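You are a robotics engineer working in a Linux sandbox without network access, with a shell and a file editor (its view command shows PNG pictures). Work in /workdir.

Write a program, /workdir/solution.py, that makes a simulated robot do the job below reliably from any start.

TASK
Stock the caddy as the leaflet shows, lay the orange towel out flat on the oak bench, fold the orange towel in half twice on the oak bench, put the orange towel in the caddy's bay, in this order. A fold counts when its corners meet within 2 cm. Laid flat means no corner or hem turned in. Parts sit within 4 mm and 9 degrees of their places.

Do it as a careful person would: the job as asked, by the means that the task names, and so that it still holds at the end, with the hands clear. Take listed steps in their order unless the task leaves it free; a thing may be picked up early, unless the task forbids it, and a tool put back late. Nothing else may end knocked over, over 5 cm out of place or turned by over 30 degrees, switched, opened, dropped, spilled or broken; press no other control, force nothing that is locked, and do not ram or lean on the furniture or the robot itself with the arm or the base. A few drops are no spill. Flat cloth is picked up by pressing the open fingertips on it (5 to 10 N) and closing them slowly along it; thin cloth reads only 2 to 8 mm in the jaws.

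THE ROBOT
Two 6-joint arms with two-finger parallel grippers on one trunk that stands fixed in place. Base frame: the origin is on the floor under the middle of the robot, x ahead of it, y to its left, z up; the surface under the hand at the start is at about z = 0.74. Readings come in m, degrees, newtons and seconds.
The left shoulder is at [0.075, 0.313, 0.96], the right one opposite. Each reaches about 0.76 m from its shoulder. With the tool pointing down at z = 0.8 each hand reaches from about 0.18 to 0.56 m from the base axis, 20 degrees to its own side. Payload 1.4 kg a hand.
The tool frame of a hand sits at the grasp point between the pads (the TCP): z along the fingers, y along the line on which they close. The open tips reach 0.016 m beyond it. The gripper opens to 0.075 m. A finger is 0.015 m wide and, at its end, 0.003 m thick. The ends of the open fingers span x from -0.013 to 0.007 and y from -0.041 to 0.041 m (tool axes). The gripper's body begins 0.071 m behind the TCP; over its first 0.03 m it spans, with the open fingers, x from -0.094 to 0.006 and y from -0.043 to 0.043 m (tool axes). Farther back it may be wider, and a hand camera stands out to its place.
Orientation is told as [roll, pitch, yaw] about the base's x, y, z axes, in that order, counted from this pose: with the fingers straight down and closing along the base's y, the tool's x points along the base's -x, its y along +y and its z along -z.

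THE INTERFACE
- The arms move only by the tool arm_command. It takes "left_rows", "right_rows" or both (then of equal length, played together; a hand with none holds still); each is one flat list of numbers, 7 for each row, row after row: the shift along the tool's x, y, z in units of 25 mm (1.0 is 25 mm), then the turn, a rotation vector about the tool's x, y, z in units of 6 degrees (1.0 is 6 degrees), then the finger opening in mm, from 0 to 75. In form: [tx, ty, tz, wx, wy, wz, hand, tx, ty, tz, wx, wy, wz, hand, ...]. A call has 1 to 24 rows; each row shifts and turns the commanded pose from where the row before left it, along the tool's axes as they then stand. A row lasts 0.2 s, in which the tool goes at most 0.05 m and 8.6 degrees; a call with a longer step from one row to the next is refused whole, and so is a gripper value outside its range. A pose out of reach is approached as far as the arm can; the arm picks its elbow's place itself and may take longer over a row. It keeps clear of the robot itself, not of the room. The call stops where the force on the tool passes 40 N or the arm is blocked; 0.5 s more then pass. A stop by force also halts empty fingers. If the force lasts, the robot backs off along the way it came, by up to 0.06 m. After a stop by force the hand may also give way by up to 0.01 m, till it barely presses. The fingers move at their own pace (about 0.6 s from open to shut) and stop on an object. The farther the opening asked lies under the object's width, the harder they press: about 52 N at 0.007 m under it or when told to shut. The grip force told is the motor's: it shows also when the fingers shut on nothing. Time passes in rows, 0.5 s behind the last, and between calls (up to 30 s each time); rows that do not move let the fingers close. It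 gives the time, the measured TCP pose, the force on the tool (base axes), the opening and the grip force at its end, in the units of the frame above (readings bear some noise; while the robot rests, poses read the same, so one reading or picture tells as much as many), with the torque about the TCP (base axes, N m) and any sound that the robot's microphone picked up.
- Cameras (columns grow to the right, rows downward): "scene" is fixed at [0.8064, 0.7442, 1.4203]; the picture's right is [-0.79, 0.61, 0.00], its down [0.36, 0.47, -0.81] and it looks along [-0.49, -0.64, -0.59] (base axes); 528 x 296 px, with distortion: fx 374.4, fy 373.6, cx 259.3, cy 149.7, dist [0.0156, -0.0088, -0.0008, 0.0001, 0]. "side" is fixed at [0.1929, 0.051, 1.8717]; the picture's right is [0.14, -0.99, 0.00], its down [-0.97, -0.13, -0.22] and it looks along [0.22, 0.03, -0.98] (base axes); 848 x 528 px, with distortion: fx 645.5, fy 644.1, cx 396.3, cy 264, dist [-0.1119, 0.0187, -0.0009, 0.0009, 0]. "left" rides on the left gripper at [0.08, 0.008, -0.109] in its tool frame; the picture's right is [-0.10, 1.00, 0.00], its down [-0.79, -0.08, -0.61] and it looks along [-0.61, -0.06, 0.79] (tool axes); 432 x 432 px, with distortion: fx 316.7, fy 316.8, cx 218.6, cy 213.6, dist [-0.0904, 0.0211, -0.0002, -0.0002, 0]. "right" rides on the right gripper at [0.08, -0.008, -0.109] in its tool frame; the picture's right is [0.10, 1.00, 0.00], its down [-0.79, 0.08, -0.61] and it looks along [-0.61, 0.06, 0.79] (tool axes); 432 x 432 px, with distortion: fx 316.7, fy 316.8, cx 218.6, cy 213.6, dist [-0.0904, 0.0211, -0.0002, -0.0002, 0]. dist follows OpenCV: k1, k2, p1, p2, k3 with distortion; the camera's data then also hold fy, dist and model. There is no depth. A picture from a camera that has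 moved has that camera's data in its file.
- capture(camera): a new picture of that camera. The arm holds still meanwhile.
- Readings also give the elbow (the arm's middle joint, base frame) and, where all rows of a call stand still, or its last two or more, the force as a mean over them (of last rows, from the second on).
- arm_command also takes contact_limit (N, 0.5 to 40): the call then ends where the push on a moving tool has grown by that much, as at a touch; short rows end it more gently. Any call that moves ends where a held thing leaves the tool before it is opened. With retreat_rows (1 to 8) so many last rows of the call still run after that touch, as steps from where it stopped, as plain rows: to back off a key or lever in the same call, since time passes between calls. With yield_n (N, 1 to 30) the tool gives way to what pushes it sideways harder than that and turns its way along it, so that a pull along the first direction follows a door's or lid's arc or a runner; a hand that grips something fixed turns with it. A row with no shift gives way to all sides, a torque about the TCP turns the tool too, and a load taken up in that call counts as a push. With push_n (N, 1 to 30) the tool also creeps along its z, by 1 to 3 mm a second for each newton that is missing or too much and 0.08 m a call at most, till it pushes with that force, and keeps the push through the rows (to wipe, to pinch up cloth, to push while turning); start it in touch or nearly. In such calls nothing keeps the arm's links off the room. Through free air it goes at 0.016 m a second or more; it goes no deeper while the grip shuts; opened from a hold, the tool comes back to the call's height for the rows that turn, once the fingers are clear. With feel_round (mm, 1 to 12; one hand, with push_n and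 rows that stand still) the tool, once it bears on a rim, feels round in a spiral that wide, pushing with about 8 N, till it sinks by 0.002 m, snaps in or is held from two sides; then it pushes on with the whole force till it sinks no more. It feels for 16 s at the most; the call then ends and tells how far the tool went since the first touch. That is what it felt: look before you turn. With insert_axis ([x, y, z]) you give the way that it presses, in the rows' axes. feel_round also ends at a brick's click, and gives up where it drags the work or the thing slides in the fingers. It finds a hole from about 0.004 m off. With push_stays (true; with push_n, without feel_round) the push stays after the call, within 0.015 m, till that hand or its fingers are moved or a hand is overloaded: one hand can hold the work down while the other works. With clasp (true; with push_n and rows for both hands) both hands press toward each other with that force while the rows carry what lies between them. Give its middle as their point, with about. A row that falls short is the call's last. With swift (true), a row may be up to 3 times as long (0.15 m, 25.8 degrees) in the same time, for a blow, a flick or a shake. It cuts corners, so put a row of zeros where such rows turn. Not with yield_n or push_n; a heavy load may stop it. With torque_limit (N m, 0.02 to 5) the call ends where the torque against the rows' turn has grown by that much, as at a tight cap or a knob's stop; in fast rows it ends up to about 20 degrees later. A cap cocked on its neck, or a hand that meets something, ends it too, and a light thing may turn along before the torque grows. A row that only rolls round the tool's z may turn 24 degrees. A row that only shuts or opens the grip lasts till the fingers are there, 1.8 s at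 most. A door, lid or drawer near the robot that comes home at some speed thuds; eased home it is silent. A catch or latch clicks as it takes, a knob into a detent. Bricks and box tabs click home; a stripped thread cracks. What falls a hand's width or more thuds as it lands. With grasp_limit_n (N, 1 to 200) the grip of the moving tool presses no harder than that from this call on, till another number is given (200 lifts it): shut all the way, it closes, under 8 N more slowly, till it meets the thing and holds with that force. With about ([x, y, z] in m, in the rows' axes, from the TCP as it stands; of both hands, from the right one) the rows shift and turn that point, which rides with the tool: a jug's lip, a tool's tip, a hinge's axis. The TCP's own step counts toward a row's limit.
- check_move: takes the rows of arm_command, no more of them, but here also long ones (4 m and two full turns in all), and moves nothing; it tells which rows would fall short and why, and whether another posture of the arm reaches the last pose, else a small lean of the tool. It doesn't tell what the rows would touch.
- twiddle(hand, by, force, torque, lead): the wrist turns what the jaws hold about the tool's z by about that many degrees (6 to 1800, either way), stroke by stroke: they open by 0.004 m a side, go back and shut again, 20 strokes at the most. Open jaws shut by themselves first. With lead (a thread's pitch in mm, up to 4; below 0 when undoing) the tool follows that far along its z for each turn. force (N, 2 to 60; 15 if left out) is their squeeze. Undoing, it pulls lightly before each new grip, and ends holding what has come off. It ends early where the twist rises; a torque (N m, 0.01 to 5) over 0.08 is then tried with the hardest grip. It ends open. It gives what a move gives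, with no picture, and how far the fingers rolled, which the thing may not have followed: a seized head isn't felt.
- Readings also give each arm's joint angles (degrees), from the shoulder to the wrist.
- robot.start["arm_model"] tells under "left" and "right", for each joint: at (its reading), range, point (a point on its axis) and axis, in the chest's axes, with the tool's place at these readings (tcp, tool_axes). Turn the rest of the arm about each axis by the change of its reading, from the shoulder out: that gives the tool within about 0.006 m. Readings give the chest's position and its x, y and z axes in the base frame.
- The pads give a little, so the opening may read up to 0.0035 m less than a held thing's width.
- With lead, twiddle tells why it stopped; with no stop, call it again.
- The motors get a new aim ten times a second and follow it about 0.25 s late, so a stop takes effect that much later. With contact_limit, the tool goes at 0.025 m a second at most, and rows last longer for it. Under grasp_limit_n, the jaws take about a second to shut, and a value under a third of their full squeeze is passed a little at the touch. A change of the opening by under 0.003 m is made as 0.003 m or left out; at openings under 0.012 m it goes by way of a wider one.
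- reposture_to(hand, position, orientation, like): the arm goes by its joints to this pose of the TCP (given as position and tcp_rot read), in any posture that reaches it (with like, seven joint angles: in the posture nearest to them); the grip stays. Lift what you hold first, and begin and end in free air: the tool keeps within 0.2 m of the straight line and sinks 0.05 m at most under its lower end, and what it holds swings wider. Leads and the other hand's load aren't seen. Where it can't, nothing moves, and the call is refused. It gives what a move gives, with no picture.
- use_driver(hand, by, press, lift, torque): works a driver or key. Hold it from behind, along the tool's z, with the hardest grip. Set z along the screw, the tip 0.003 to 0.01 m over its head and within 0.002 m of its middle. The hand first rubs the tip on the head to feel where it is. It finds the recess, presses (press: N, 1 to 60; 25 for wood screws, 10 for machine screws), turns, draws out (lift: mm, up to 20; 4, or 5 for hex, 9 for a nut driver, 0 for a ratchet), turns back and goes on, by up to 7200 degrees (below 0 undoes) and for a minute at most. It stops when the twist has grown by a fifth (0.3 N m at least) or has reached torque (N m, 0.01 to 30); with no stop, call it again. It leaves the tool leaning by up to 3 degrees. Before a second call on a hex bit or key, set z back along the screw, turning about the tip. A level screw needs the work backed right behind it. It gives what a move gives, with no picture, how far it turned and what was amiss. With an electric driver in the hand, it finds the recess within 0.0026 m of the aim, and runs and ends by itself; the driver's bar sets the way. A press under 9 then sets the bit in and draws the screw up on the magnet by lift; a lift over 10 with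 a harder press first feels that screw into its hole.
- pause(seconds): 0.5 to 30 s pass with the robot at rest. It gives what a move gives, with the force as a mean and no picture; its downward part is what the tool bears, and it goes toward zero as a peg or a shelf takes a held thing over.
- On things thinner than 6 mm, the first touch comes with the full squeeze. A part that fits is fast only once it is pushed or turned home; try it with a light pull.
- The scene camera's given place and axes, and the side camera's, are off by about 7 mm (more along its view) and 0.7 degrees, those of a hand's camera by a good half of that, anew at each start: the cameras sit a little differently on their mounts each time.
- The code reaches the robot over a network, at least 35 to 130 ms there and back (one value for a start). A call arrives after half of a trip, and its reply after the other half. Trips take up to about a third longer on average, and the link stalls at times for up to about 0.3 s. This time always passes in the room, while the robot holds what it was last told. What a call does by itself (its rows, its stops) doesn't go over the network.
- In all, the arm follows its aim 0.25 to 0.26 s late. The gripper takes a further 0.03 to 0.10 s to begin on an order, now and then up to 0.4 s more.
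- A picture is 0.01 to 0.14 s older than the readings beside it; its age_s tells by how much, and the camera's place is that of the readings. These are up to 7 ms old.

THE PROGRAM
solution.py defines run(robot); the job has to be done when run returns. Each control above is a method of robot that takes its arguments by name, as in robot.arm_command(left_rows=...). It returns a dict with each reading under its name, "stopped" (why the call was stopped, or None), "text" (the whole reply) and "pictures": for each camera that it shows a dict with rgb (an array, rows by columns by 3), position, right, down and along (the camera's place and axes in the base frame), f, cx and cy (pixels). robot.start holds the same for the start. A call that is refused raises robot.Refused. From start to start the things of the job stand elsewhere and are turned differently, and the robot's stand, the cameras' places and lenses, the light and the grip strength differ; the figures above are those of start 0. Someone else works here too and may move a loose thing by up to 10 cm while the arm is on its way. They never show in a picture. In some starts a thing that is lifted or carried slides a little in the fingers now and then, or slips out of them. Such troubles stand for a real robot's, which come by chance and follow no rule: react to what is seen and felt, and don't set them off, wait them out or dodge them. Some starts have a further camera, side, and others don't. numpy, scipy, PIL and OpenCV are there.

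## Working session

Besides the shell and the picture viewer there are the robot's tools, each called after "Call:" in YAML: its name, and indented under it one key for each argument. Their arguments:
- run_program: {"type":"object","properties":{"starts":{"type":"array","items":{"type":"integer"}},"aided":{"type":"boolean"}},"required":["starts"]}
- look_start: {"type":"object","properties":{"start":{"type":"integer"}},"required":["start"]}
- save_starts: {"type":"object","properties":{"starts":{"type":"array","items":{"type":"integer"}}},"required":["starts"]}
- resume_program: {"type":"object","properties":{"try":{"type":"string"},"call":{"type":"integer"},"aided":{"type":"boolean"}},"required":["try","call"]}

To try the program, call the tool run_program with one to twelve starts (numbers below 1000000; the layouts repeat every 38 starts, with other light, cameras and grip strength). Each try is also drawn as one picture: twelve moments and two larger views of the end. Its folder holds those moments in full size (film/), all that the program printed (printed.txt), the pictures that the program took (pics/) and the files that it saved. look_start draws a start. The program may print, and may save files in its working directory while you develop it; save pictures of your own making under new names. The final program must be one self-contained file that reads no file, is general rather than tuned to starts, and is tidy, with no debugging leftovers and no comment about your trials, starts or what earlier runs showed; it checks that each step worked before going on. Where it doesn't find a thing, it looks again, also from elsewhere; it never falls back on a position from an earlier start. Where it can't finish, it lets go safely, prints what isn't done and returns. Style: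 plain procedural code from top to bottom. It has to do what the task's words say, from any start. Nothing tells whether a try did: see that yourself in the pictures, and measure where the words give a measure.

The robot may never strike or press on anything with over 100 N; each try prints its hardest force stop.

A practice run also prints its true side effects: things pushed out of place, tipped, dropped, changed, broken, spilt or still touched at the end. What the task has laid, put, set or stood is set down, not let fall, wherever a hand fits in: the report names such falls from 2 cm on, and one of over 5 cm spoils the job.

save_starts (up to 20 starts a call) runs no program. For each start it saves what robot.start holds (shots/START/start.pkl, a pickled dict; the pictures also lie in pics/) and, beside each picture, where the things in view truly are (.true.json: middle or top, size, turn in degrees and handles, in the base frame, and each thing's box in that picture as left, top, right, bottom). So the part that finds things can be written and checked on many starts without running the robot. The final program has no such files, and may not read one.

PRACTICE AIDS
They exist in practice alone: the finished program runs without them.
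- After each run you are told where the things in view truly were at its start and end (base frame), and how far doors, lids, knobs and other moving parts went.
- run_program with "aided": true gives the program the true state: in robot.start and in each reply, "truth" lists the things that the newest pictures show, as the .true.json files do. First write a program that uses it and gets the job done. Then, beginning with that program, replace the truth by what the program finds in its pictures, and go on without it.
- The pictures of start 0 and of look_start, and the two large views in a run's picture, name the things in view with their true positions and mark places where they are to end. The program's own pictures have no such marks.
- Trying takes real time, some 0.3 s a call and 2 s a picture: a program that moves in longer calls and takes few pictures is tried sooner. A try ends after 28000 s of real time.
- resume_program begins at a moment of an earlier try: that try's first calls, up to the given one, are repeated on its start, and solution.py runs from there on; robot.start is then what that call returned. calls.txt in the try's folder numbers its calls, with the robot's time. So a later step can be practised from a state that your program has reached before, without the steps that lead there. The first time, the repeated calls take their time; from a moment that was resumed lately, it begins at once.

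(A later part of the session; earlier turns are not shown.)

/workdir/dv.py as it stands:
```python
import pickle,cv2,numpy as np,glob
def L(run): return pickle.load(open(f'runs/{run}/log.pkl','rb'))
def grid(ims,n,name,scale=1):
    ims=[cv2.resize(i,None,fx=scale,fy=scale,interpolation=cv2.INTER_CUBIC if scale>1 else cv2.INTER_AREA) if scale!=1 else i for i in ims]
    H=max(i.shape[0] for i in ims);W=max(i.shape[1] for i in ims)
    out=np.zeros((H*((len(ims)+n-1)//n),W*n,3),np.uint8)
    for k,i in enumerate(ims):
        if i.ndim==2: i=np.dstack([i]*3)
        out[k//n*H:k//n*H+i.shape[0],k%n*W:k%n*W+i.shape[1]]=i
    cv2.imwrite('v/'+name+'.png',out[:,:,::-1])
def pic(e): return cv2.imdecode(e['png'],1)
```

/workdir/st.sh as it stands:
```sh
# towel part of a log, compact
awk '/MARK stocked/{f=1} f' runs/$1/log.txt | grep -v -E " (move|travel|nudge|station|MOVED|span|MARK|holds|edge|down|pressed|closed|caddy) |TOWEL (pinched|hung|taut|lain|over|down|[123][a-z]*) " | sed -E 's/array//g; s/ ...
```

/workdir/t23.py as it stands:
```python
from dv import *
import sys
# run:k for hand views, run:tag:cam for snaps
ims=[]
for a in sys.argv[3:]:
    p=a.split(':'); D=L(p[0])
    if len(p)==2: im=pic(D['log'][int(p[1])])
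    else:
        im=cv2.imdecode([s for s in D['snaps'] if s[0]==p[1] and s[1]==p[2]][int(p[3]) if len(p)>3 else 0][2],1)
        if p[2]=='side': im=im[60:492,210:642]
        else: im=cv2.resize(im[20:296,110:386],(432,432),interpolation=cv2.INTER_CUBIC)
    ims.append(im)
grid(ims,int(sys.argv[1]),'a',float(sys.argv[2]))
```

View /workdir/v/a.png

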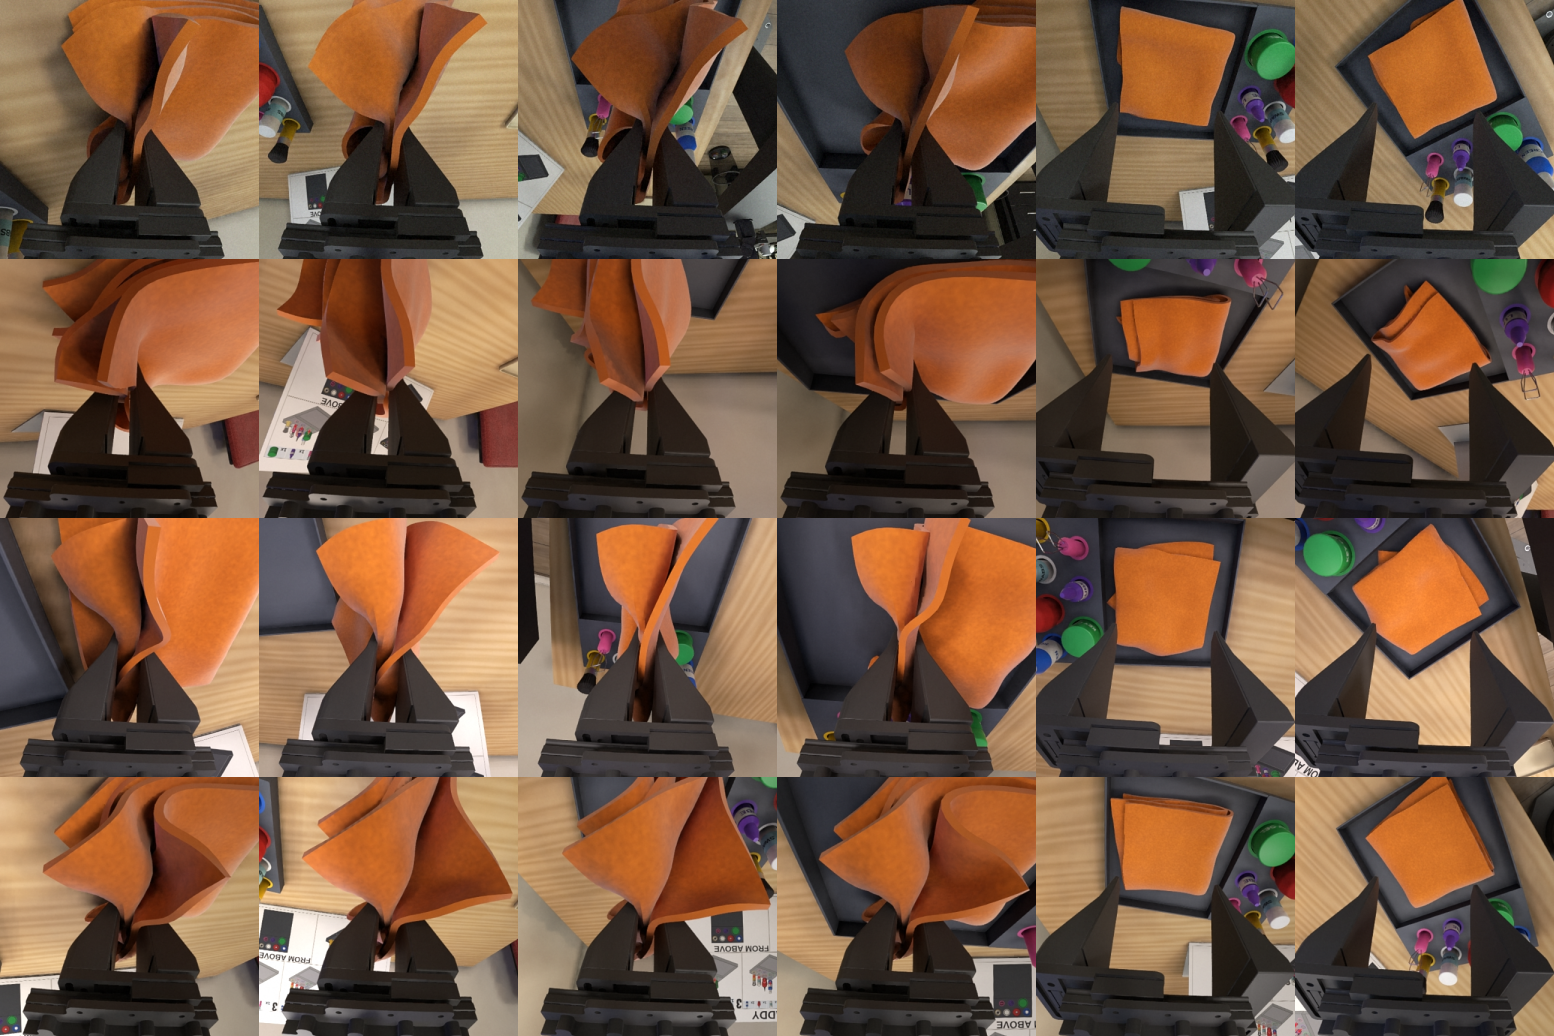

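```bash
cd /workdir; ls runs | tr '\n' ' '; for r in runs/0[23]*; do if grep -q -E " stow|3pinched" $r/log.txt 2>/dev/null; then echo "== $r"; fi; done | tr '\n' ' '; sed -n '/^# ---.* stowing/,$p' src_033/towel.py
```

```text
003_start0 004_start0 004_start10 004_start14 004_start17 004_start4 004_start5 005_start1 005_start8 006_start5 006_start6 007_start1 007_start12 007_start18 007_start2 007_start27 007_start3 007_start35 007_start37 007_start4 007_start6 007_start8 007_start9 008_start0 008_start2 009_start10 009_start4 010_start0 011_start0 011_start1 012_start1 012_start10 012_start11 012_start2 012_start3 012_start35 012_start4 012_start5 012_start6 012_start7 012_start8 012_start9 013_start0 013_start10 013_start12 013_start16 013_start2 013_start21 013_start3 013_start35 013_start36 013_start4 013_start8 013_start9 014_start12 014_start16 014_start2 014_start35 014_start36 014_start8 014_start9 015_start10 016_start12 016_start2 016_start8 017_start12 017_start2 017_start8 018_start0 019_start12 020_start12 021_start12 022_start12 023_start12 024_start12 025_start12 026_start12 027_start12 028_start12 029_start12 030_start12 031_start12 032_start12 033_start40 033_start43 033_start48 033_start50 034_start76 034_start77 034_start78 034_start79 034_start82 034_start83 034_start84 034_start85 034_start89 034_start90 034_start96 034_start98 == runs/021_start12 == runs/031_start12 == runs/033_start43 == runs/033_start48 == runs/033_start50 == runs/034_start78 == runs/034_start79 == runs/034_start83 == runs/034_start84 == runs/034_start89 == runs/034_start90 == runs/034_start96 == runs/034_start98 # ---------------------------------------------------------------- stowing
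# The folded towel is taken by the middle of its last fold, where all layers are joined. It hangs from there,
# and is led down a ramp into the bay, so that its hems land first.

RAMP = ((-0.095, 0.17), (-0.085, 0.135), (-0.04, 0.09), (0.015, 0.04), (0.035, 0.025))


def bay_middle():
    caddy = state["things"]["caddy"]
    return np.array([*(caddy["at"] + caddy["axes"][:, :2] @ BAY_MIDDLE[:2])[:2], CADDY_FLOOR])


def ramp_holds(yaw, way):
    """The holds on the ramp into the bay."""
    return [np.array([*(bay_middle() + ahead * way + height * UP), yaw, 10, leaning(yaw, way, angle)]) for (ahead, height), angle in zip(RAMP, (0, 0, 10, 20, 25))]


def plan_stowing(cloth, facing):
    """The right hand's hold on the last fold, after its merit; the way that this fold faces now, and in the bay."""
    box = box_of(cloth)
    fold = box[np.argsort(box @ facing)[2:]]
    outward = cross(unit(fold[0] - fold[1]), UP)
    outward, along, plans = outward * np.sign(outward @ facing), bearing(state["things"]["caddy"]["axes"][:, 0]), []
    for merit, hold in {round(hold[3]): (merit, hold) for merit, hold in edge_options("right", [fold.mean(0)], outward, 4, (0,), 0.004)[::-1]}.values():
        for way in (heading(along + quarter) for quarter in (0, 90, 180, 270)):
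            turn = wrap(bearing(way) - bearing(outward))
            ramp = [hold_options("right", [(0.0, step[:3], step[3], part * step[5]) for part in (1.0, 0.3)], 10, LOW_TILTS)[0][0] for step in ramp_holds(hold[3] + turn, way)[::2]]
            plans.append((min(merit, *ramp) - 0.01 * abs(turn), hold, outward, way))
    return max(plans, key=lambda plan: plan[0])


def stow(cloth, facing):
    """The right hand carries the twice folded towel into the caddy's bay."""
    merit, hold, outward, way = plan_stowing(cloth, facing)
    log('stow', merit, hold, way)  #dev
    opening, force, least = PINCHES[4]
    holds = pinch({"right": hold}, opening, force, -outward, least)
    if not holds:
        return False
    snap('3pinched', ('scene',)); look('right')  #dev
    ramp = [station({"right": step}) for step in ramp_holds(hold[3] + wrap(bearing(way) - bearing(outward)), way)]
    raised = np.array([*(holds["right"][:3] - 0.06 * outward + 0.16 * UP), hold[3], hold[4], 0])
    carry([station({"right": raised})], least)
    snap('3up', ('scene',)); look('right')  #dev
    carry(ramp[:1], least)
    snap('3over', ('scene',)); look('right')  #dev
    done = carry(ramp[1:], least, 0.01)
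    snap('3down', ('scene',)); look('right')  #dev
    release(holds, 0.03, way, 0.035)
    return done
```

```bash
cd /workdir; for r in 021_start12 031_start12 033_start43 033_start48 033_start50; do echo "== $r"; tac runs/$r/log.txt | awk '{print} / stow |3pinched/{n++} n>=1&&/TOWEL seen/{exit}' | tac | grep -E "TOWEL|closed|stow|PINCH|pressed" | sed -E 's/array//g; s/ +/ /g; s/, /,/g; s/\[ /[/g' | cut -c1-120; done
```

```text
== 021_start12
341 #0 TOWEL 0before [[372,168,747],[366,-148,746],[387,-155,743],[384,158,743]] 0.51 0.762 
359 #0 pressed right [2.7 -0.4 -4.2] [1.0,1.1,14.8] 
366 #0 closed right 0.06 [2.6 -2.8 -4.2] [0.8,0.7,17.4] 0.0095 
368 #0 TOWEL 0pinched [[357,134,747],[356,-120,745],[375,-132,743],[370,125,743]] 0.44 0.777 
370 #0 TOWEL 0up [[352,116,747],[348,-100,746],[367,-112,743],[365,107,743]] 0.39 0.82 
379 #1 TOWEL 1before [[357,155,747],[361,-148,746],[383,-156,743],[370,145,743]] 0.51 0.763 
392 #1 pressed right [1.4 0.4 -7. ] [-1.1,-1.3,25.5] 
399 #1 closed right 0.06 [0.2 -1.3 -7.6] [-0.2,0.8,26.7] 0.0074 
401 #1 TOWEL 1pinched [[337,116,746],[354,-111,746],[377,-133,744],[352,113,743]] 0.42 0.783 
403 #1 TOWEL 1up [[329,93,743],[357,-104,746],[381,-124,744],[348,101,743]] 0.38 0.82 
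412 #2 TOWEL 2before [[327,126,743],[368,-144,746],[396,-160,744],[347,130,743]] 0.46 0.774 
428 #2 pressed right [-3.6 0.2 -4. ] [-0.6,-1.5,16.2] 
434 #2 closed right 0.06 [-3.2 2.8 -3.9] [-0.1,0.3,14.5] 0.0088 
436 #2 TOWEL 2pinched [[324,108,743],[360,-107,748],[387,-143,747],[346,112,743]] 0.42 0.784 
438 #2 TOWEL 2up [[318,88,743],[356,-91,748],[388,-132,747],[340,92,743]] 0.37 0.827 
447 #3 TOWEL 3before [[316,123,743],[368,-130,748],[406,-164,748],[338,123,743]] 0.47 0.77 
459 #3 pressed right [-8.2 -4.4 -8.3] [0.3,1.0,24.9] 
462 #3 closed right 0.04 [-7.6 -4.1 -8.3] [-0.5,0.4,24.2] 0.0035 
464 #3 TOWEL 3pinched [[314,114,743],[358,-116,748],[392,-154,747],[337,115,743]] 0.46 0.775 
466 #3 TOWEL 3up [[313,108,743],[357,-116,747],[392,-154,747],[335,113,743]] 0.45 0.817 
475 #4 TOWEL end [[312,114,743],[365,-131,747],[403,-168,746],[335,116,743]] 0.48 0.767 
== 031_start12
276 #4 pressed left [1.5 0.8 -1.2 0.9 -1.1 -0.5] [-2.2,0.8,7.9] 
296 #4 pressed right [-1.9 -2.4 -3.6 0.4 -0.9 0.4] [-3.6,0.4,8.1] 
299 #6 closed left [-5.9 -5.6 -0.5 0.9 -0.2 0. ] [2.7,0.2,8.9] 0.0034 
299 #6 closed right [-12.4 2.3 -2.4 0.4 0.6 -0.1] [2.6,0.5,9.4] 0.0037 
301 #6 TOWEL 1pinched [[293,166,743],[304,-149,745],[559,-139,759],[580,129,779]] 0.93 0.779 
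309 #8 TOWEL over [[293,165,743],[303,-149,745],[347,-131,801],[349,141,818]] 0.51 0.818 
316 #10 TOWEL down [[288,163,743],[303,-149,745],[334,-135,761],[307,141,776]] 0.51 0.776 
347 #14 TOWEL fold1 [[288,163,743],[304,-150,743],[306,-152,749],[291,153,751]] 0.52 0.757 
366 #14 pressed left [-2.3 -0.3 -8.6 0.1 -1.1 -0.4] [-1.5,1.2,12.7] 
369 #15 closed left [-1.2 16.6 -6.8 -0.1 0.4 -0.6] [0.1,-2.6,14.1] 0.0062 
371 #15 TOWEL 2pinched [[288,163,743],[324,-139,781],[317,-135,784],[291,153,750]] 0.48 0.792 
377 #16 TOWEL over [[288,163,743],[306,113,806],[302,116,816],[291,153,751]] 0.28 0.832 
381 #17 TOWEL down [[288,165,743],[303,142,772],[298,147,785],[291,156,750]] 0.26 0.796 
404 #21 TOWEL fold2 [[289,165,743],[288,140,762],[291,166,764],[291,156,749]] 0.28 0.78 
405 #21 stow -4.2400733400120085 [0.36451677 0.03226987 0.7566 4.15204953 0. 12. ] [-0.00186858 -0.99999825 0. ]
426 #21 pressed right [1.5 -4.1 -13.9 0.4 0.7 -0.9] [1.4,1.0,13.6] 
431 #22 closed right [-0.8 11.8 -10.1 0.5 -0.3 -2.3] [-0.8,-3.5,15.3] 0.0142 
433 #22 TOWEL 3pinched [[293,160,743],[290,136,761],[295,160,763],[295,151,749]] 0.22 0.801 
438 #23 TOWEL 3up [[342,99,748],[327,152,806],[346,143,783],[342,115,780]] 0.12 0.967 
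443 #24 TOWEL 3over [[355,-246,766],[350,-173,825],[361,-190,796],[352,-207,794]] 0.11 0.95 
449 #25 TOWEL 3down [[341,-228,749],[342,-247,767],[353,-236,765],[351,-236,755]] 0.21 0.809 
459 #27 TOWEL end [[340,-228,749],[339,-253,768],[352,-236,768],[350,-236,755]] 0.26 0.793 
== 033_start43
1347 #156 TOWEL seen [[289,267,743],[283,251,761],[294,266,755],[286,254,748]] 0.27 0.782 
1350 #157 stow 4.928709501846492 [0.36699318 0.13842275 0.7566 3.58337514 12. 12. ] [0.37838173 -0.92564965 0. ]
1369 #157 pressed right [-1.6 -7.5 -12.1 0.7 -0.5 -0.9] [0.1,3.2,14.7] 
1373 #158 closed right [-3.9 6.2 -10.7 0.6 -2.1 -2.5] [-0.5,-4.7,13.8] 0.0171 
1375 #158 TOWEL 3pinched [[290,256,743],[283,240,761],[295,254,755],[286,243,748]] 0.23 0.799 
1379 #159 TOWEL 3up [[380,225,744],[376,247,795],[395,240,786],[387,235,778]] 0.13 0.973 
1388 #160 TOWEL 3over [[362,-185,831],[375,-175,891],[379,-173,880],[375,-174,874]] 0.19 0.952 
1393 #161 TOWEL 3down [[376,-305,749],[402,-321,767],[404,-307,761],[401,-307,755]] 0.24 0.803 
1400 #163 TOWEL end [[352,-369,772],[371,-297,827],[374,-315,804],[382,-327,790]] 0.11 0.943 
== 033_start48
1390 #161 TOWEL seen [[308,171,756],[303,155,761],[309,151,743],[310,161,748]] 0.28 0.779 
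1394 #162 stow 5.104600441858455 [0.38213352 0.03286543 0.7566 3.14318595 12. 12. ] [0.03633283 -0.99933974 0. ]
1415 #162 pressed right [-3. -5.8 -11.8 0.7 -0.5 -1.7] [0.6,1.9,13.7] 
1420 #163 closed right [-6.7 8.9 -9.1 0.4 -1.9 -3.7] [-3.0,-4.3,15.8] 0.0094 
1422 #163 TOWEL 3pinched [[306,159,755],[301,142,760],[307,140,743],[308,150,748]] 0.24 0.802 
1426 #164 TOWEL 3up [[361,155,781],[348,149,798],[358,120,775],[359,143,779]] 0.12 0.97 
1435 #165 TOWEL 3over [[436,-246,847],[432,-258,860],[442,-274,816],[433,-256,837]] 0.18 0.95 
1441 #166 TOWEL 3down [[427,-355,762],[424,-371,767],[423,-368,749],[425,-362,754]] 0.22 0.805 
1448 #168 TOWEL end [[428,-368,762],[425,-387,766],[424,-381,749],[426,-375,754]] 0.26 0.783 
== 033_start50
1519 #159 TOWEL seen [[281,144,760],[283,164,755],[280,155,749],[283,156,743]] 0.27 0.777 
1523 #160 stow 5.104367254248975 [0.34798498 0.02412903 0.7566 -1.35546277 12. 12. ] [-0.00473216 -0.9999888 0. ]
1541 #160 pressed right [-5.9 -9.3 -13.6 -0.3 -1.6 -2.1] [-1.4,0.6,13.1] 
1545 #161 closed right [-6.3 10.4 -11.1 -1. -2.7 -3.2] [-0.5,-5.0,14.3] 0.0164 
1547 #161 TOWEL 3pinched [[272,126,762],[273,146,756],[271,139,749],[275,140,743]] 0.22 0.799 
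1552 #162 TOWEL 3up [[293,119,818],[315,116,786],[315,107,780],[325,77,769]] 0.11 0.963 
1558 #163 TOWEL 3over [[334,-210,832],[349,-213,793],[347,-221,789],[367,-258,771]] 0.1 0.944 
1564 #164 TOWEL 3down [[327,-265,765],[343,-230,760],[336,-242,753],[349,-255,749]] 0.24 0.804 
1571 #166 TOWEL end [[277,-294,845],[292,-329,806],[302,-341,796],[298,-369,777]] 0.13 0.951 
```

```bash
cd /workdir; for s in 77 78 79 82 83 84 85 89 90 96 98; do echo "== $s"; awk '/TOWEL seen/{last=$0} / fold2 /&&!/MARK/{f=1; print last} f{print} f&&/TOWEL seen/{f=0}' runs/034_start$s/log.txt | grep -E "TOWEL (seen|2pinched|down)|closed|PINCH|PUT|fold2|edge" | sed -E 's/array//g; s/ +/ /g; s/, /,/g; s/\[ /[/g; s/^[0-9]+ //; s/TOWEL //' | cut -c1-150; done
```

```text
== 77
#127 seen [[238,-173,743],[246,-181,744],[242,126,755],[252,144,746]] 0.53 0.763 
#127 fold2 0.058 [(1.4,'left',([0.3 ,0.119,0.744,-1.295,6. ,-7.674])),(-88.1,'right',([0.3 ,0.119,0.744,178.705,-6. ,7.674]))]
#128 closed left [0.5 -9.8 0.6 -0.2 -0.4 3.5] [0.1,2.0,14.2] 0.0062 
#128 PINCH FAILED [0.0046]
#132 seen [[235,-159,743],[242,-167,743],[242,140,754],[261,155,744]] 0.52 0.762 
== 78
#158 seen [[227,143,745],[231,133,754],[247,-175,757],[229,-167,743]] 0.5 0.761 
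#158 fold2 0.042 [(-3.5,'left',([0.272,0.12 ,0.744,0.528,-6. ,-7.674])),(-28.5,'right',([0.267,0.12 ,0.744,168.528,12. ,7.674]))]
#159 closed left [1.6 -11.3 0.3 -0.7 0.8 2.8] [-1.1,4.4,14.4] 0.0103 
#159 2pinched [[229,129,760],[244,105,803],[241,-164,757],[224,-155,743]] 0.46 0.803 
#160 edge 16 10 -0.006
#161 down [[232,-127,774],[252,-145,810],[241,-164,758],[224,-156,743]] 0.24 0.81 
#165 seen [[237,-175,767],[246,-196,743],[237,-163,748],[222,-155,743]] 0.29 0.785 
== 79
#123 seen [[261,191,743],[253,-126,743],[266,-127,749],[264,177,760]] 0.53 0.76 
#123 fold2 0.078 [(4.4,'left',([0.338,0.164,0.744,-1.272,12. ,-7.674])),(4.4,'right',([0.338,0.164,0.744,-1.272,36. ,-7.674]))]
#124 closed left [-2.6 -15.1 -0.9 0.1 -0.7 3.4] [1.0,2.5,15.9] 0.0102 
#124 2pinched [[288,190,750],[253,-115,743],[266,-116,749],[286,185,764]] 0.47 0.785 
#125 edge 13 13 -0.007
#126 down [[266,-42,773],[252,-117,743],[266,-118,749],[272,-49,780]] 0.27 0.804 
#130 seen [[251,-116,766],[252,-117,743],[266,-118,749],[257,-134,754]] 0.28 0.778 
== 82
#156 seen [[246,325,743],[239,8,743],[244,10,749],[253,314,753]] 0.53 0.758 
#156 fold2 0.078 [(5.9,'left',([0.323,0.302,0.744,-1.779,12. ,-7.674])),(-93.0,'right',([0.323,0.302,0.744,-1.779,12. ,-7.674]))]
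#157 closed left [1.3 -15.3 0.4 0.9 -0.8 2.8] [-0.4,3.8,15.5] 0.0095 
#157 2pinched [[269,328,748],[238,17,743],[244,19,749],[274,321,765]] 0.49 0.783 
#158 edge 10 10 -0.0042
#159 down [[255,84,782],[237,17,743],[242,19,749],[261,70,791]] 0.25 0.797 
#163 seen [[244,15,763],[238,17,743],[243,20,749],[254,1,756]] 0.27 0.777 
== 83
#120 seen [[246,146,743],[251,-169,747],[256,-170,756],[247,138,753]] 0.51 0.756 
#120 fold2 0.058 [(1.3,'left',([0.304,0.125,0.744,0.704,12. ,-7.674])),(1.3,'right',([0.304,0.125,0.744,0.704,12. ,-7.674]))]
#121 closed left [-1.7 -11.3 0. -0.4 -0.7 3.2] [-0.8,3.5,12.3] 0.0073 stops so far: 2
#121 2pinched [[265,144,757],[247,-156,747],[253,-157,757],[255,127,797]] 0.48 0.797 
#122 edge 16 13 -0.0054
#123 down [[263,-101,768],[247,-159,748],[252,-159,758],[265,-150,806]] 0.24 0.807 
#127 seen [[256,-171,765],[246,-159,743],[251,-161,748],[257,-186,754]] 0.28 0.775 
#179 seen [[276,-151,745],[288,164,743],[291,159,754],[294,-149,752]] 0.52 0.761 
#179 fold2 0.058 [(4.1,'left',([0.344,0.141,0.744,-1.372,12. ,-7.674])),(4.1,'right',([0.344,0.141,0.744,-1.372,30. ,-7.674]))]
#180 closed left [-0.6 -12.1 -0.4 0. -1.1 3.1] [-0.1,3.7,15.1] 0.0088 stops so far: 2
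#180 2pinched [[274,-140,745],[310,160,751],[302,141,791],[292,-137,752]] 0.47 0.791 
#181 edge 13 10 -0.0057
#182 down [[273,-146,745],[298,-71,766],[286,-99,786],[292,-146,749]] 0.26 0.817 
#186 seen [[274,-145,745],[285,-137,775],[284,-152,764],[293,-145,749]] 0.27 0.79 
== 84
#122 seen [[274,160,758],[283,177,743],[253,-140,743],[267,-145,766]] 0.53 0.766 
#122 fold2 0.042 [(4.0,'left',([0.313,0.155,0.744,-4.021,12. ,-7.674])),(4.2,'right',([0.348,0.145,0.744,-4.021,36. ,-7.674]))]
#123 closed right [-1.1 -16.1 -1.5 -0. 1.2 3. ] [-0.5,1.7,13.5] 0.0071 
#123 2pinched [[283,166,769],[308,176,757],[254,-129,743],[267,-134,766]] 0.49 0.793 
#124 edge 9 9 -0.0083
#125 down [[266,-135,784],[284,-72,801],[255,-129,743],[268,-134,765]] 0.27 0.801 
#129 seen [[261,-144,754],[265,-135,764],[255,-129,743],[262,-138,749]] 0.28 0.777 
== 85
#109 seen [[361,157,743],[294,-128,739],[297,-130,746],[334,161,755]] 0.5 0.762 
#109 fold2 0.078 [(-16.3,'left',([0.42 ,0.136,0.744,-10.452,12. ,-7.674])),(-19.2,'right',([0.425,0.136,0.744,1.548,36. ,-7.674]))]
#110 closed left [0.1 2.7 0.8 1.3 -0.4 5.3] [-0.3,5.9,14.6] 0.0064 
#110 2pinched [[354,151,747],[296,-121,741],[301,-122,747],[337,171,768]] 0.47 0.777 
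#111 edge 11 11 -0.0102
#112 down [[439,12,767],[296,-125,741],[301,-125,747],[288,-100,746]] 0.26 0.798 
#116 seen [[427,4,762],[292,-130,738],[295,-131,745],[280,-108,739]] 0.26 0.773 
== 89
#129 seen [[263,181,756],[260,190,743],[270,-122,743],[273,-125,748]] 0.52 0.759 
#129 fold2 0.058 [(4.2,'left',([0.318,0.172,0.744,1.267,12. ,-7.674])),(3.0,'right',([0.343,0.17 ,0.744,13.267,36. ,-7.674]))]
#130 closed left [-2.6 -12.7 -0. -0.6 -0.6 3.3] [-0.3,4.3,12.8] 0.0085 
#130 2pinched [[280,155,803],[284,190,753],[267,-113,743],[270,-115,748]] 0.49 0.803 
#131 edge 16 13 -0.0063
#132 down [[288,-93,808],[291,-46,776],[268,-115,743],[270,-118,748]] 0.26 0.808 
#136 seen [[276,-130,752],[268,-117,762],[268,-117,743],[270,-121,748]] 0.27 0.784 
== 90
#136 seen [[273,-82,744],[285,-78,751],[276,219,749],[283,235,743]] 0.52 0.76 
#136 fold2 0.042 [(5.0,'left',([0.32 ,0.211,0.744,-0.129,12. ,-7.674])),(-3.2,'right',([0.325,0.212,0.744,11.871,42. ,-7.674]))]
#137 closed left [4.4 -17. 0.1 -1.5 0.8 2. ] [-2.4,3.7,15.4] 0.0068 
#137 2pinched [[270,-72,743],[282,-71,752],[294,204,801],[306,211,756]] 0.47 0.801 
#138 edge 15 12 -0.004
#139 down [[270,-73,743],[282,-72,752],[285,-46,802],[293,-16,770]] 0.26 0.808 
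#143 seen [[268,-73,743],[279,-71,749],[273,-75,755],[278,-70,773]] 0.26 0.781 
== 96
#122 seen [[346,303,743],[317,-11,747],[321,-13,754],[342,290,756]] 0.52 0.759 
#122 fold2 0.042 [(5.6,'left',([0.387,0.278,0.744,-4.727,12. ,-7.674])),(-93.0,'right',([0.387,0.278,0.744,-4.727,12. ,-7.674]))]
#123 closed left [-1.4 -13.4 0.1 -0.1 0.4 3.1] [0.3,2.2,14.7] 0.0096 stops so far: 2
#123 2pinched [[354,293,769],[315,0,747],[319,-2,754],[358,280,793]] 0.48 0.793 
#124 edge 13 10 -0.0056
#125 down [[325,40,784],[315,-4,747],[319,-6,755],[333,2,796]] 0.26 0.797 
#129 seen [[318,-3,762],[315,-5,743],[318,-7,749],[320,-19,756]] 0.28 0.768 
== 98
#119 seen [[301,326,743],[265,13,743],[267,23,749],[299,321,751]] 0.52 0.761 
#119 fold2 0.058 [(1.7,'left',([0.349,0.301,0.744,-18.798,12. ,-7.674])),(-93.0,'right',([0.353,0.3 ,0.744,-6.798,12. ,-7.674]))]
#120 closed left [-0.8 -10.5 1.1 -0.6 0.3 2.8] [0.4,3.4,16.1] 0.008 stops so far: 1
#120 2pinched [[324,323,743],[260,30,743],[262,37,749],[314,318,771]] 0.48 0.777 
#121 edge 15 8 -0.0096
#122 down [[277,60,777],[260,29,743],[262,34,749],[275,43,789]] 0.26 0.792 
#126 seen [[268,42,771],[260,28,743],[262,33,749],[265,16,757]] 0.27 0.772 
```

```bash
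cd /workdir; for s in 78 79 82 83 85 89; do echo "== $s"; awk '/ROUND/{f=1} /MARK laid/{f=0} f' runs/034_start$s/log.txt | grep -E "TOWEL seen|closed|draw|PINCH|PUT" | sed -E 's/array//g; s/ +/ /g; s/, /,/g; s/\[ /[/g; s/^[0-9]+ //; s/TOWEL //; s/stops so far.*//; s/closed (l|r)[a-z]+ \[.*\] ([0-9.]+).*/\1\2/' | cut -c1-90 | awk '/seen/{printf "\n%s", $0; next} {$1=""; printf "%s", $0}'; echo; done | tail -62
```

```text
== 78

#130 seen [[283,161,752],[283,170,743],[286,-141,750],[269,-139,756]] 0.5 0.766  l0.0043 r0.0025 PINCH FAILED [0.004,0.0]
#136 seen [[287,161,751],[286,169,743],[302,-146,745],[283,-143,744]] 0.49 0.764  l0.0095 r0.0045
#142 seen [[437,139,752],[438,150,743],[442,-160,743],[437,-173,745]] 0.51 0.755  l0.004 r0.0043
#148 seen [[231,142,750],[538,151,748],[534,-166,743],[226,-160,743]] 0.97 0.752 
#192 seen [[385,-503,764],[406,-527,749],[395,-504,749],[454,-475,749]] 0.28 0.792  draw out right [0.394 -0.376 0.743 -8.052 0. 0. ] r0.0075
#197 seen [[410,-77,743],[413,-26,743],[391,-30,743],[395,0,747]] 0.24 0.809  l0.0067 r0.004
== 79

#157 seen [[251,-201,762],[303,-333,748],[231,-234,749],[229,-216,751]] 0.28 0.785  draw out right [0.412 -0.239 0.743 14.667 0. 0. ] r0.0044
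#162 seen [[288,-102,743],[425,56,757],[439,149,748],[439,160,743]] 0.45 0.783  l0.0071 r0.0048
#168 seen [[245,-133,743],[523,1,743],[269,167,746],[217,181,743]] 0.69 0.772  l0.0037 r0.0048
#174 seen [[241,-129,745],[526,-55,743],[436,184,743],[234,186,745]] 0.79 0.779  l0.0037 r0.0037
#180 seen [[565,-126,743],[555,183,743],[248,183,743],[252,-132,743]] 0.99 0.75 
#194 seen [[273,-134,757],[237,164,771],[242,178,743],[268,-133,743]] 0.49 0.771  l0.0 r0.0027 PINCH FAILED [0.0,0.0027]
#200 seen [[278,-137,756],[218,159,757],[242,177,743],[274,-136,743]] 0.5 0.76  l0.0085 r0.0037
== 82

#167 seen [[244,15,763],[238,17,743],[243,20,749],[254,1,756]] 0.27 0.777  l0.0064 r0.0049
#173 seen [[423,127,749],[393,206,768],[384,266,748],[419,111,746]] 0.31 0.792  draw out left [0.409 0.251 0.743 -2.915 12. 0. ] l0.0071
#178 seen [[447,169,743],[411,275,757],[428,340,755],[506,165,742]] 0.33 0.782  l0.006 r0.0062
#184 seen [[256,65,743],[221,266,763],[258,331,751],[368,61,743]] 0.35 0.775  l0.0036 r0.0043
== 83

#151 seen [[256,-171,765],[246,-159,743],[251,-161,748],[257,-186,754]] 0.28 0.775  l0.008 r0.0035
#157 seen [[479,49,765],[542,169,771],[497,82,754],[467,40,745]] 0.3 0.792  l0.0038 r0.0049
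#163 seen [[281,-36,743],[319,137,770],[517,69,745],[393,-212,749]] 0.69 0.776  l0.0038 r0.0046
#169 seen [[278,-147,745],[295,167,743],[588,155,743],[588,-151,743]] 0.99 0.761 
#190 seen [[274,-145,745],[285,-137,775],[284,-152,764],[293,-145,749]] 0.27 0.79  l0.0038 r0.0042
#196 seen [[478,211,745],[478,29,755],[454,-6,750],[289,-32,758]] 0.67 0.785  l0.0038 r0.0038
== 85

#120 seen [[427,4,762],[292,-130,738],[295,-131,745],[280,-108,739]] 0.26 0.773  draw out left [0.327 -0.011 0.743 -14.22 12. 0. ] l0.0 PINCH FAILED [0.0]
#125 seen [[419,2,757],[289,-142,733],[290,-143,741],[275,-137,732]] 0.27 0.772  draw out right [0.295 -0.103 0.743 6.752 6. 0. ] r0.0 PINCH FAILED [0.0]
#130 seen [[451,-4,756],[283,-118,730],[285,-120,737],[270,-110,727]] 0.28 0.772  draw out left [0.302 -0.076 0.743 -17.858 12. 0. ] l0.0034
#135 seen [[299,66,749],[351,-131,743],[355,-129,748],[341,-144,743]] 0.27 0.779 
#139 seen [[299,66,749],[351,-131,743],[355,-129,748],[341,-144,743]] 0.27 0.779  l0.0035 r0.0011 PINCH FAILED [0.0034,0.001]
#145 seen [[278,57,748],[340,-121,743],[342,-118,749],[321,-137,743]] 0.26 0.791  PINCH FAILED [0.0598,0.0598]
#149 seen [[277,57,745],[336,-124,743],[338,-121,749],[317,-139,743]] 0.26 0.784  PINCH FAILED [0.0701,0.0698]
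#153 seen [[277,57,744],[333,-125,743],[336,-122,749],[314,-140,743]] 0.26 0.785  l0.003 r0.0061
#159 seen [[334,107,745],[573,84,744],[590,-184,743],[358,-182,753]] 0.68 0.784  l0.0077 r0.0046 PUT DOWN [0.007,0.0045]
#165 seen [[323,91,743],[592,73,745],[561,-184,745],[300,-148,743]] 0.63 0.782  l0.0043 r0.0042
#171 seen [[326,151,750],[632,142,743],[627,-173,743],[316,-166,743]] 1.0 0.763  l0.0029 r0.0029
#177 seen [[322,134,743],[633,128,743],[631,-188,743],[320,-184,744]] 0.99 0.76 
== 89

#163 seen [[519,-447,752],[513,-427,761],[547,-462,749],[521,-436,749]] 0.24 0.801  draw out right [0.534 -0.326 0.743 1.025 6. 0. ] r0.0102
#168 seen [[406,-63,743],[418,-66,743],[421,87,743],[377,33,745]] 0.23 0.795  l0.0075 r0.0088
#174 seen [[208,-130,743],[221,-165,743],[243,99,746],[217,82,745]] 0.35 0.784  l0.0088 r0.0043
#180 seen [[481,2,743],[187,-94,743],[290,157,745],[372,167,743]] 0.55 0.785  l0.0063 r0.0044
```

```bash
cd /workdir; cat t51.py t53.py t54.py; grep -E "MOVED|tray" runs/034_start85/log.txt | cut -c1-160
```

```text
from lib2 import *
import sys,re,glob,ast
# all towel sightings of a run -> /tmp/sets.pkl
sets=[]
for d in sorted(glob.glob(f'runs/{sys.argv[1]}*')):
    run=os.path.basename(d); Lg=load(run)
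    for l in open(d+'/log.txt'):
        m=re.match(r'(\d+) #(\d+) TOWEL seen (\[\[.*?\]\]) (\S+) (\S+)',l)
        if m:
            n=int(m[2]); vs=[vw(e) for e in Lg[n-4:n]]
            sets.append(dict(run=run,time=int(m[1]),corners=np.array(ast.literal_eval(m[3]))/1000,open=float(m[4]),top=float(m[5]),views=[{k:v[k] for k in ('rgb','K','dist','t','R','clear','hand')} for v in vs],gains=dict(state['gains'])))
pickle.dump(sets,open(f'/tmp/sets{sys.argv[1]}.pkl','wb')); print(len(sets))
from lib2 import *
import sys,time,itertools
import lib2
sets=pickle.load(open(f'/tmp/sets{sys.argv[1]}.pkl','rb'))
O=[]
lib2.log=lambda *a:O.append(a)
for s in sets:
    vs=s['views']
    for v in vs: balance(v,s['gains'][v['hand']])
    z=CLOTH_Z if s['open']>0.7 or s['top']>0.79 else 0.748 if s['open']>0.4 else 0.756
    O.clear(); t=time.time(); c=cloth_map(vs,s['corners'].mean(0),z); t=time.time()-t
    creased(c,0); box=box_of(c); sides=np.linalg.norm(box-np.roll(box,1,0),axis=1)
    C=s['corners'][:,:2]; D=sorted(np.linalg.norm(a-b) for a,b in itertools.combinations(C,2))
    od,cr=O[0][1],O[1][1]
    print(s['run'][-2:],s['time'],s['open'],int(s['top']*1000),'d',int(D[1]*1000),int(D[-1]*1000),'odds',(od*1e4).round().astype(int),'cr',cr,(sides*1000).round().astype(int),int(is_flat(c)),int(is_strip(c)),int(is_packet(c)),round(c['area']/SIDE**2,3),c['unseen'])
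from lib2 import *
import sys
sets=pickle.load(open(f'/tmp/sets{sys.argv[1]}.pkl','rb'))
ims=[]
for key in sys.argv[2:]:
    r,t=key.split(':'); s=next(s for s in sets if s['run'].endswith('start'+r) and s['time']==int(t))
    m=s['corners'].mean(0); span=np.arange(-0.22,0.22,0.001); P=np.stack(np.broadcast_arrays(m[0]-span[:,None],m[1]-span[None,:],CLOTH_Z),-1)
    for v in s['views']:
        balance(v,s['gains'][v['hand']]); px=project(v,P)
        im=np.clip(sample(v['colour'],px)*(0.4+0.6*(sample(v['clear'],px)>0.99))[...,None],0,255).astype(np.uint8).copy()
        for c in s['corners']: cv2.circle(im,(int((m[1]-c[1]+.22)*1000),int((m[0]-c[0]+.22)*1000)),3,(0,0,255),-1)
        ims.append(im)
grid(ims,4,'a',0.75)
641 #89 tray (array([0.507, 0.24 , 0.74 ]), 0, 0.96) [0.505, 0.24, 0.746] -89.0
812 #101 MOVED orange towel [0.483, -0.009, 0.744] [0.406, 0.003, 0.757] None
819 #103 MOVED orange towel [0.406, 0.003, 0.757] [0.398, 0.005, 0.748] None
885 #110 MOVED orange towel [0.393, 0.015, 0.749] [0.382, -0.049, 0.762] None
885 #110 MOVED beige supplies tray [0.512, 0.207, 0.75] [0.464, -0.037, 0.866] 32
890 #111 MOVED orange towel [0.382, -0.049, 0.762] [0.382, -0.058, 0.756] None
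890 #111 MOVED beige supplies tray [0.464, -0.037, 0.866] [0.467, -0.052, 0.82] 27
899 #112 MOVED orange towel [0.38, -0.057, 0.753] [0.377, -0.066, 0.752] None
899 #112 MOVED beige supplies tray [0.474, -0.039, 0.767] [0.467, -0.052, 0.765] 8
958 #120 MOVED beige supplies tray [0.467, -0.052, 0.765] [0.453, -0.052, 0.788] 14
970 #121 MOVED orange towel [0.374, -0.073, 0.75] [0.366, -0.073, 0.751] None
970 #121 MOVED beige supplies tray [0.453, -0.052, 0.777] [0.446, -0.053, 0.765] 8
1007 #125 MOVED beige supplies tray [0.446, -0.053, 0.765] [0.447, -0.052, 0.777] 7
1065 #130 MOVED orange towel [0.375, -0.066, 0.751] [0.368, -0.07, 0.75] None
1065 #130 MOVED beige supplies tray [0.458, -0.062, 0.765] [0.434, -0.055, 0.783] 12
1533 #161 MOVED orange towel [0.467, -0.05, 0.769] [0.453, -0.054, 0.751] None
1780 #179 MOVED orange towel [0.487, -0.026, 0.746] [0.415, -0.021, 0.76] None
1788 #181 MOVED orange towel [0.415, -0.021, 0.76] [0.406, -0.023, 0.748] None
```

```bash
cd /workdir; sh st.sh 034_start85 170 | head -24; grep -n "TRAY_\|^BAY_\|^CADDY_" src/*.py | grep " = " | head; python t23.py 4 0.9 034_start85:seen:scene:1 034_start85:1pinched:scene 034_start85:seen:scene:2 034_start85:2pinched:scene 034_start85:97 034_start85:105 034_start85:107 034_start85:109 2>&1 | tail -1
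```

```text
641 #89 tray (([0.507,0.24 ,0.74 ]),0,0.96) [0.505,0.24,0.746] -89.0
641 #89 patch 6.0 [([0.477,-0.02 ,0.743]),([1.,0.,0.])]
657 #93 odds [0.0031 0.003 0.0033 0.0023]
657 #93 cloth 0.438 0 [0.546 -0.07 0.743]
657 #93 TOWEL seen [[481,-27,743],[419,-149,748],[634,-136,743],[588,75,744]] 0.41 0.799 
657 #93 shape [[0.406,-0.14],[0.669,-0.183],[0.619,0.042],[0.471,0.024]] [[176.0,231.0],[267.0,149.0]] [-0.007 -0.019 -0.011 -0.013] 0.995
657 #93 pair 11 [0.653 -0.177] [0.591 0.072] 3.9 {'l': [0.581,0.034,-13.155,30.0],'r': [0.639,-0.147,-4.155,30.0]}
733 #95 TOWEL opened [[341,160,743],[288,-138,732],[580,-189,754],[640,118,746]] 0.97 0.758 
758 #99 odds [0.0024 0.0014 0.0024 0.0017]
758 #99 cloth 1.035 0 [0.472 -0.012 0.743]
758 #99 TOWEL seen [[341,160,743],[288,-137,733],[592,-188,747],[651,122,748]] 0.99 0.755 
758 #99 shape [[0.28,-0.138],[0.6,-0.188],[0.656,0.121],[0.349,0.162]] [[308.0,315.0],[324.0,310.0]] [-0.008 -0.004 -0.001 -0.003] 1.008
758 #99 creases [0,0,0,0,0]
759 #99 fold1 -2.5 {'left': ([0.63775999,0.10178692,0.74175 ,-53.21853052,42. ,-4.17781726]),'right': ([0.59485986,-0.13012378,0.74175 ,36.78146948,24. ,4.17781726])}
823 #105 TOWEL opened [[361,157,743],[294,-128,739],[297,-130,746],[384,121,756]] 0.48 0.778 
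854 #109 odds [0.0037 0.0015 0.0035 0.0009]
854 #109 cloth 0.526 0 [0.398 0.005 0.748]
854 #109 TOWEL seen [[361,157,743],[294,-128,739],[297,-130,746],[334,161,755]] 0.5 0.762 
854 #109 shape [[0.292,-0.134],[0.447,-0.164],[0.506,0.154],[0.347,0.165]] [[158.0,160.0],[305.0,323.0]] [-0.005 -0.002 -0.002 -0.003] 1.014
855 #109 shape [[0.292,-0.134],[0.447,-0.164],[0.506,0.154],[0.347,0.165]] [[158.0,160.0],[305.0,323.0]] [-0.005 -0.002 -0.002 -0.003] 1.014
855 #109 creases [0,0,0,0,0]
855 #109 fold2 0.078 [(-16.3,'left',([0.42 ,0.136,0.744,-10.452,12. ,-7.674])),(-19.2,'right',([0.425,0.136,0.744,1.548,36. ,-7.674]))]
893 #112 TOWEL opened [[429,16,756],[296,-126,741],[300,-126,748],[284,-104,741]] 0.26 0.781 
913 #116 odds [0.0058 0.0029 0.0052 0.0033]
src/bench.py:8:TRAY_HALF, TRAY_TOP = np.array([0.135, 0.08]), 0.753
src/bench.py:49:    marks = [("beige", rim_points(TRAY_HALF - 0.014, 0.004), 0.6), ("beige", rim_points(TRAY_HALF - 0.03, 0.004), 0.4),
src/move.py:236:            half, top = (TRAY_HALF, TRAY_TOP) if name == "tray" else (thing["half"], thing["top"])
src/see2.py:9:CADDY_TOP, CADDY_FLOOR, TRAY_FLOOR = 0.768, 0.746, 0.744
src/see2.py:10:CADDY_HALF, BAY_MIDDLE, BAY_HALF = np.array([0.12, 0.164]), np.array([0.0, -0.058, 0.0]), np.array([0.117, 0.1025])
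src/survey.py:48:    seen = find_standing(view, name, level_at(known["at"]) if known else TRAY_FLOOR, others, slack)
src/towel.py:398:        wall = tray["at"] + (TRAY_HALF[1] - 0.003) * across + 0.007 * UP
IndexError: list index out of range
```

```bash
cd /workdir; OMP_NUM_THREADS=1 python t51.py 034 && OMP_NUM_THREADS=1 python t53.py 034 > /tmp/gates034.txt; awk '$3>=0.94' /tmp/gates034.txt | sed -E 's/ +/ /g; s/odds \[[^]]*\]//'
```

```text
154
76 797 0.98 754 d 312 438  cr [0, 0, 0, 0, 0] [310 301 311 319] 1 0 0 1.017 0
77 965 0.98 755 d 306 438  cr [0, 0, 0, 0, 0] [303 314 305 308] 1 0 0 0.998 0
77 1063 1.0 747 d 315 445  cr [0, 0, 0, 0, 0] [314 318 312 311] 1 0 0 1.037 0
77 1570 0.97 761 d 281 428  cr [0, 0, 0, 0, 0] [314 315 300 304] 0 0 0 0.995 0
77 1672 0.95 752 d 273 421  cr [0, 0, 0, 0, 0] [314 299 312 292] 0 0 0 0.976 0
78 933 0.99 750 d 311 449  cr [0, 0, 0, 0, 0] [315 318 312 312] 1 0 0 1.041 0
78 1282 0.97 752 d 307 440  cr [0, 0, 0, 0, 0] [306 315 310 306] 1 0 0 1.008 0
79 875 1.0 747 d 312 448  cr [0, 0, 0, 0, 0] [313 318 314 316] 1 0 0 1.046 0
79 1513 0.99 750 d 309 442  cr [0, 0, 0, 0, 0] [314 318 307 316] 1 0 0 1.035 0
82 1337 1.0 752 d 309 444  cr [0, 0, 0, 0, 0] [314 321 306 318] 1 0 0 1.045 0
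83 855 1.0 747 d 313 444  cr [0, 0, 0, 0, 0] [320 309 309 317] 1 0 0 1.036 0bash: 10918 Killed                     OMP_NUM_THREADS=1 python t53.py 034 > /tmp/gates034.txt
```

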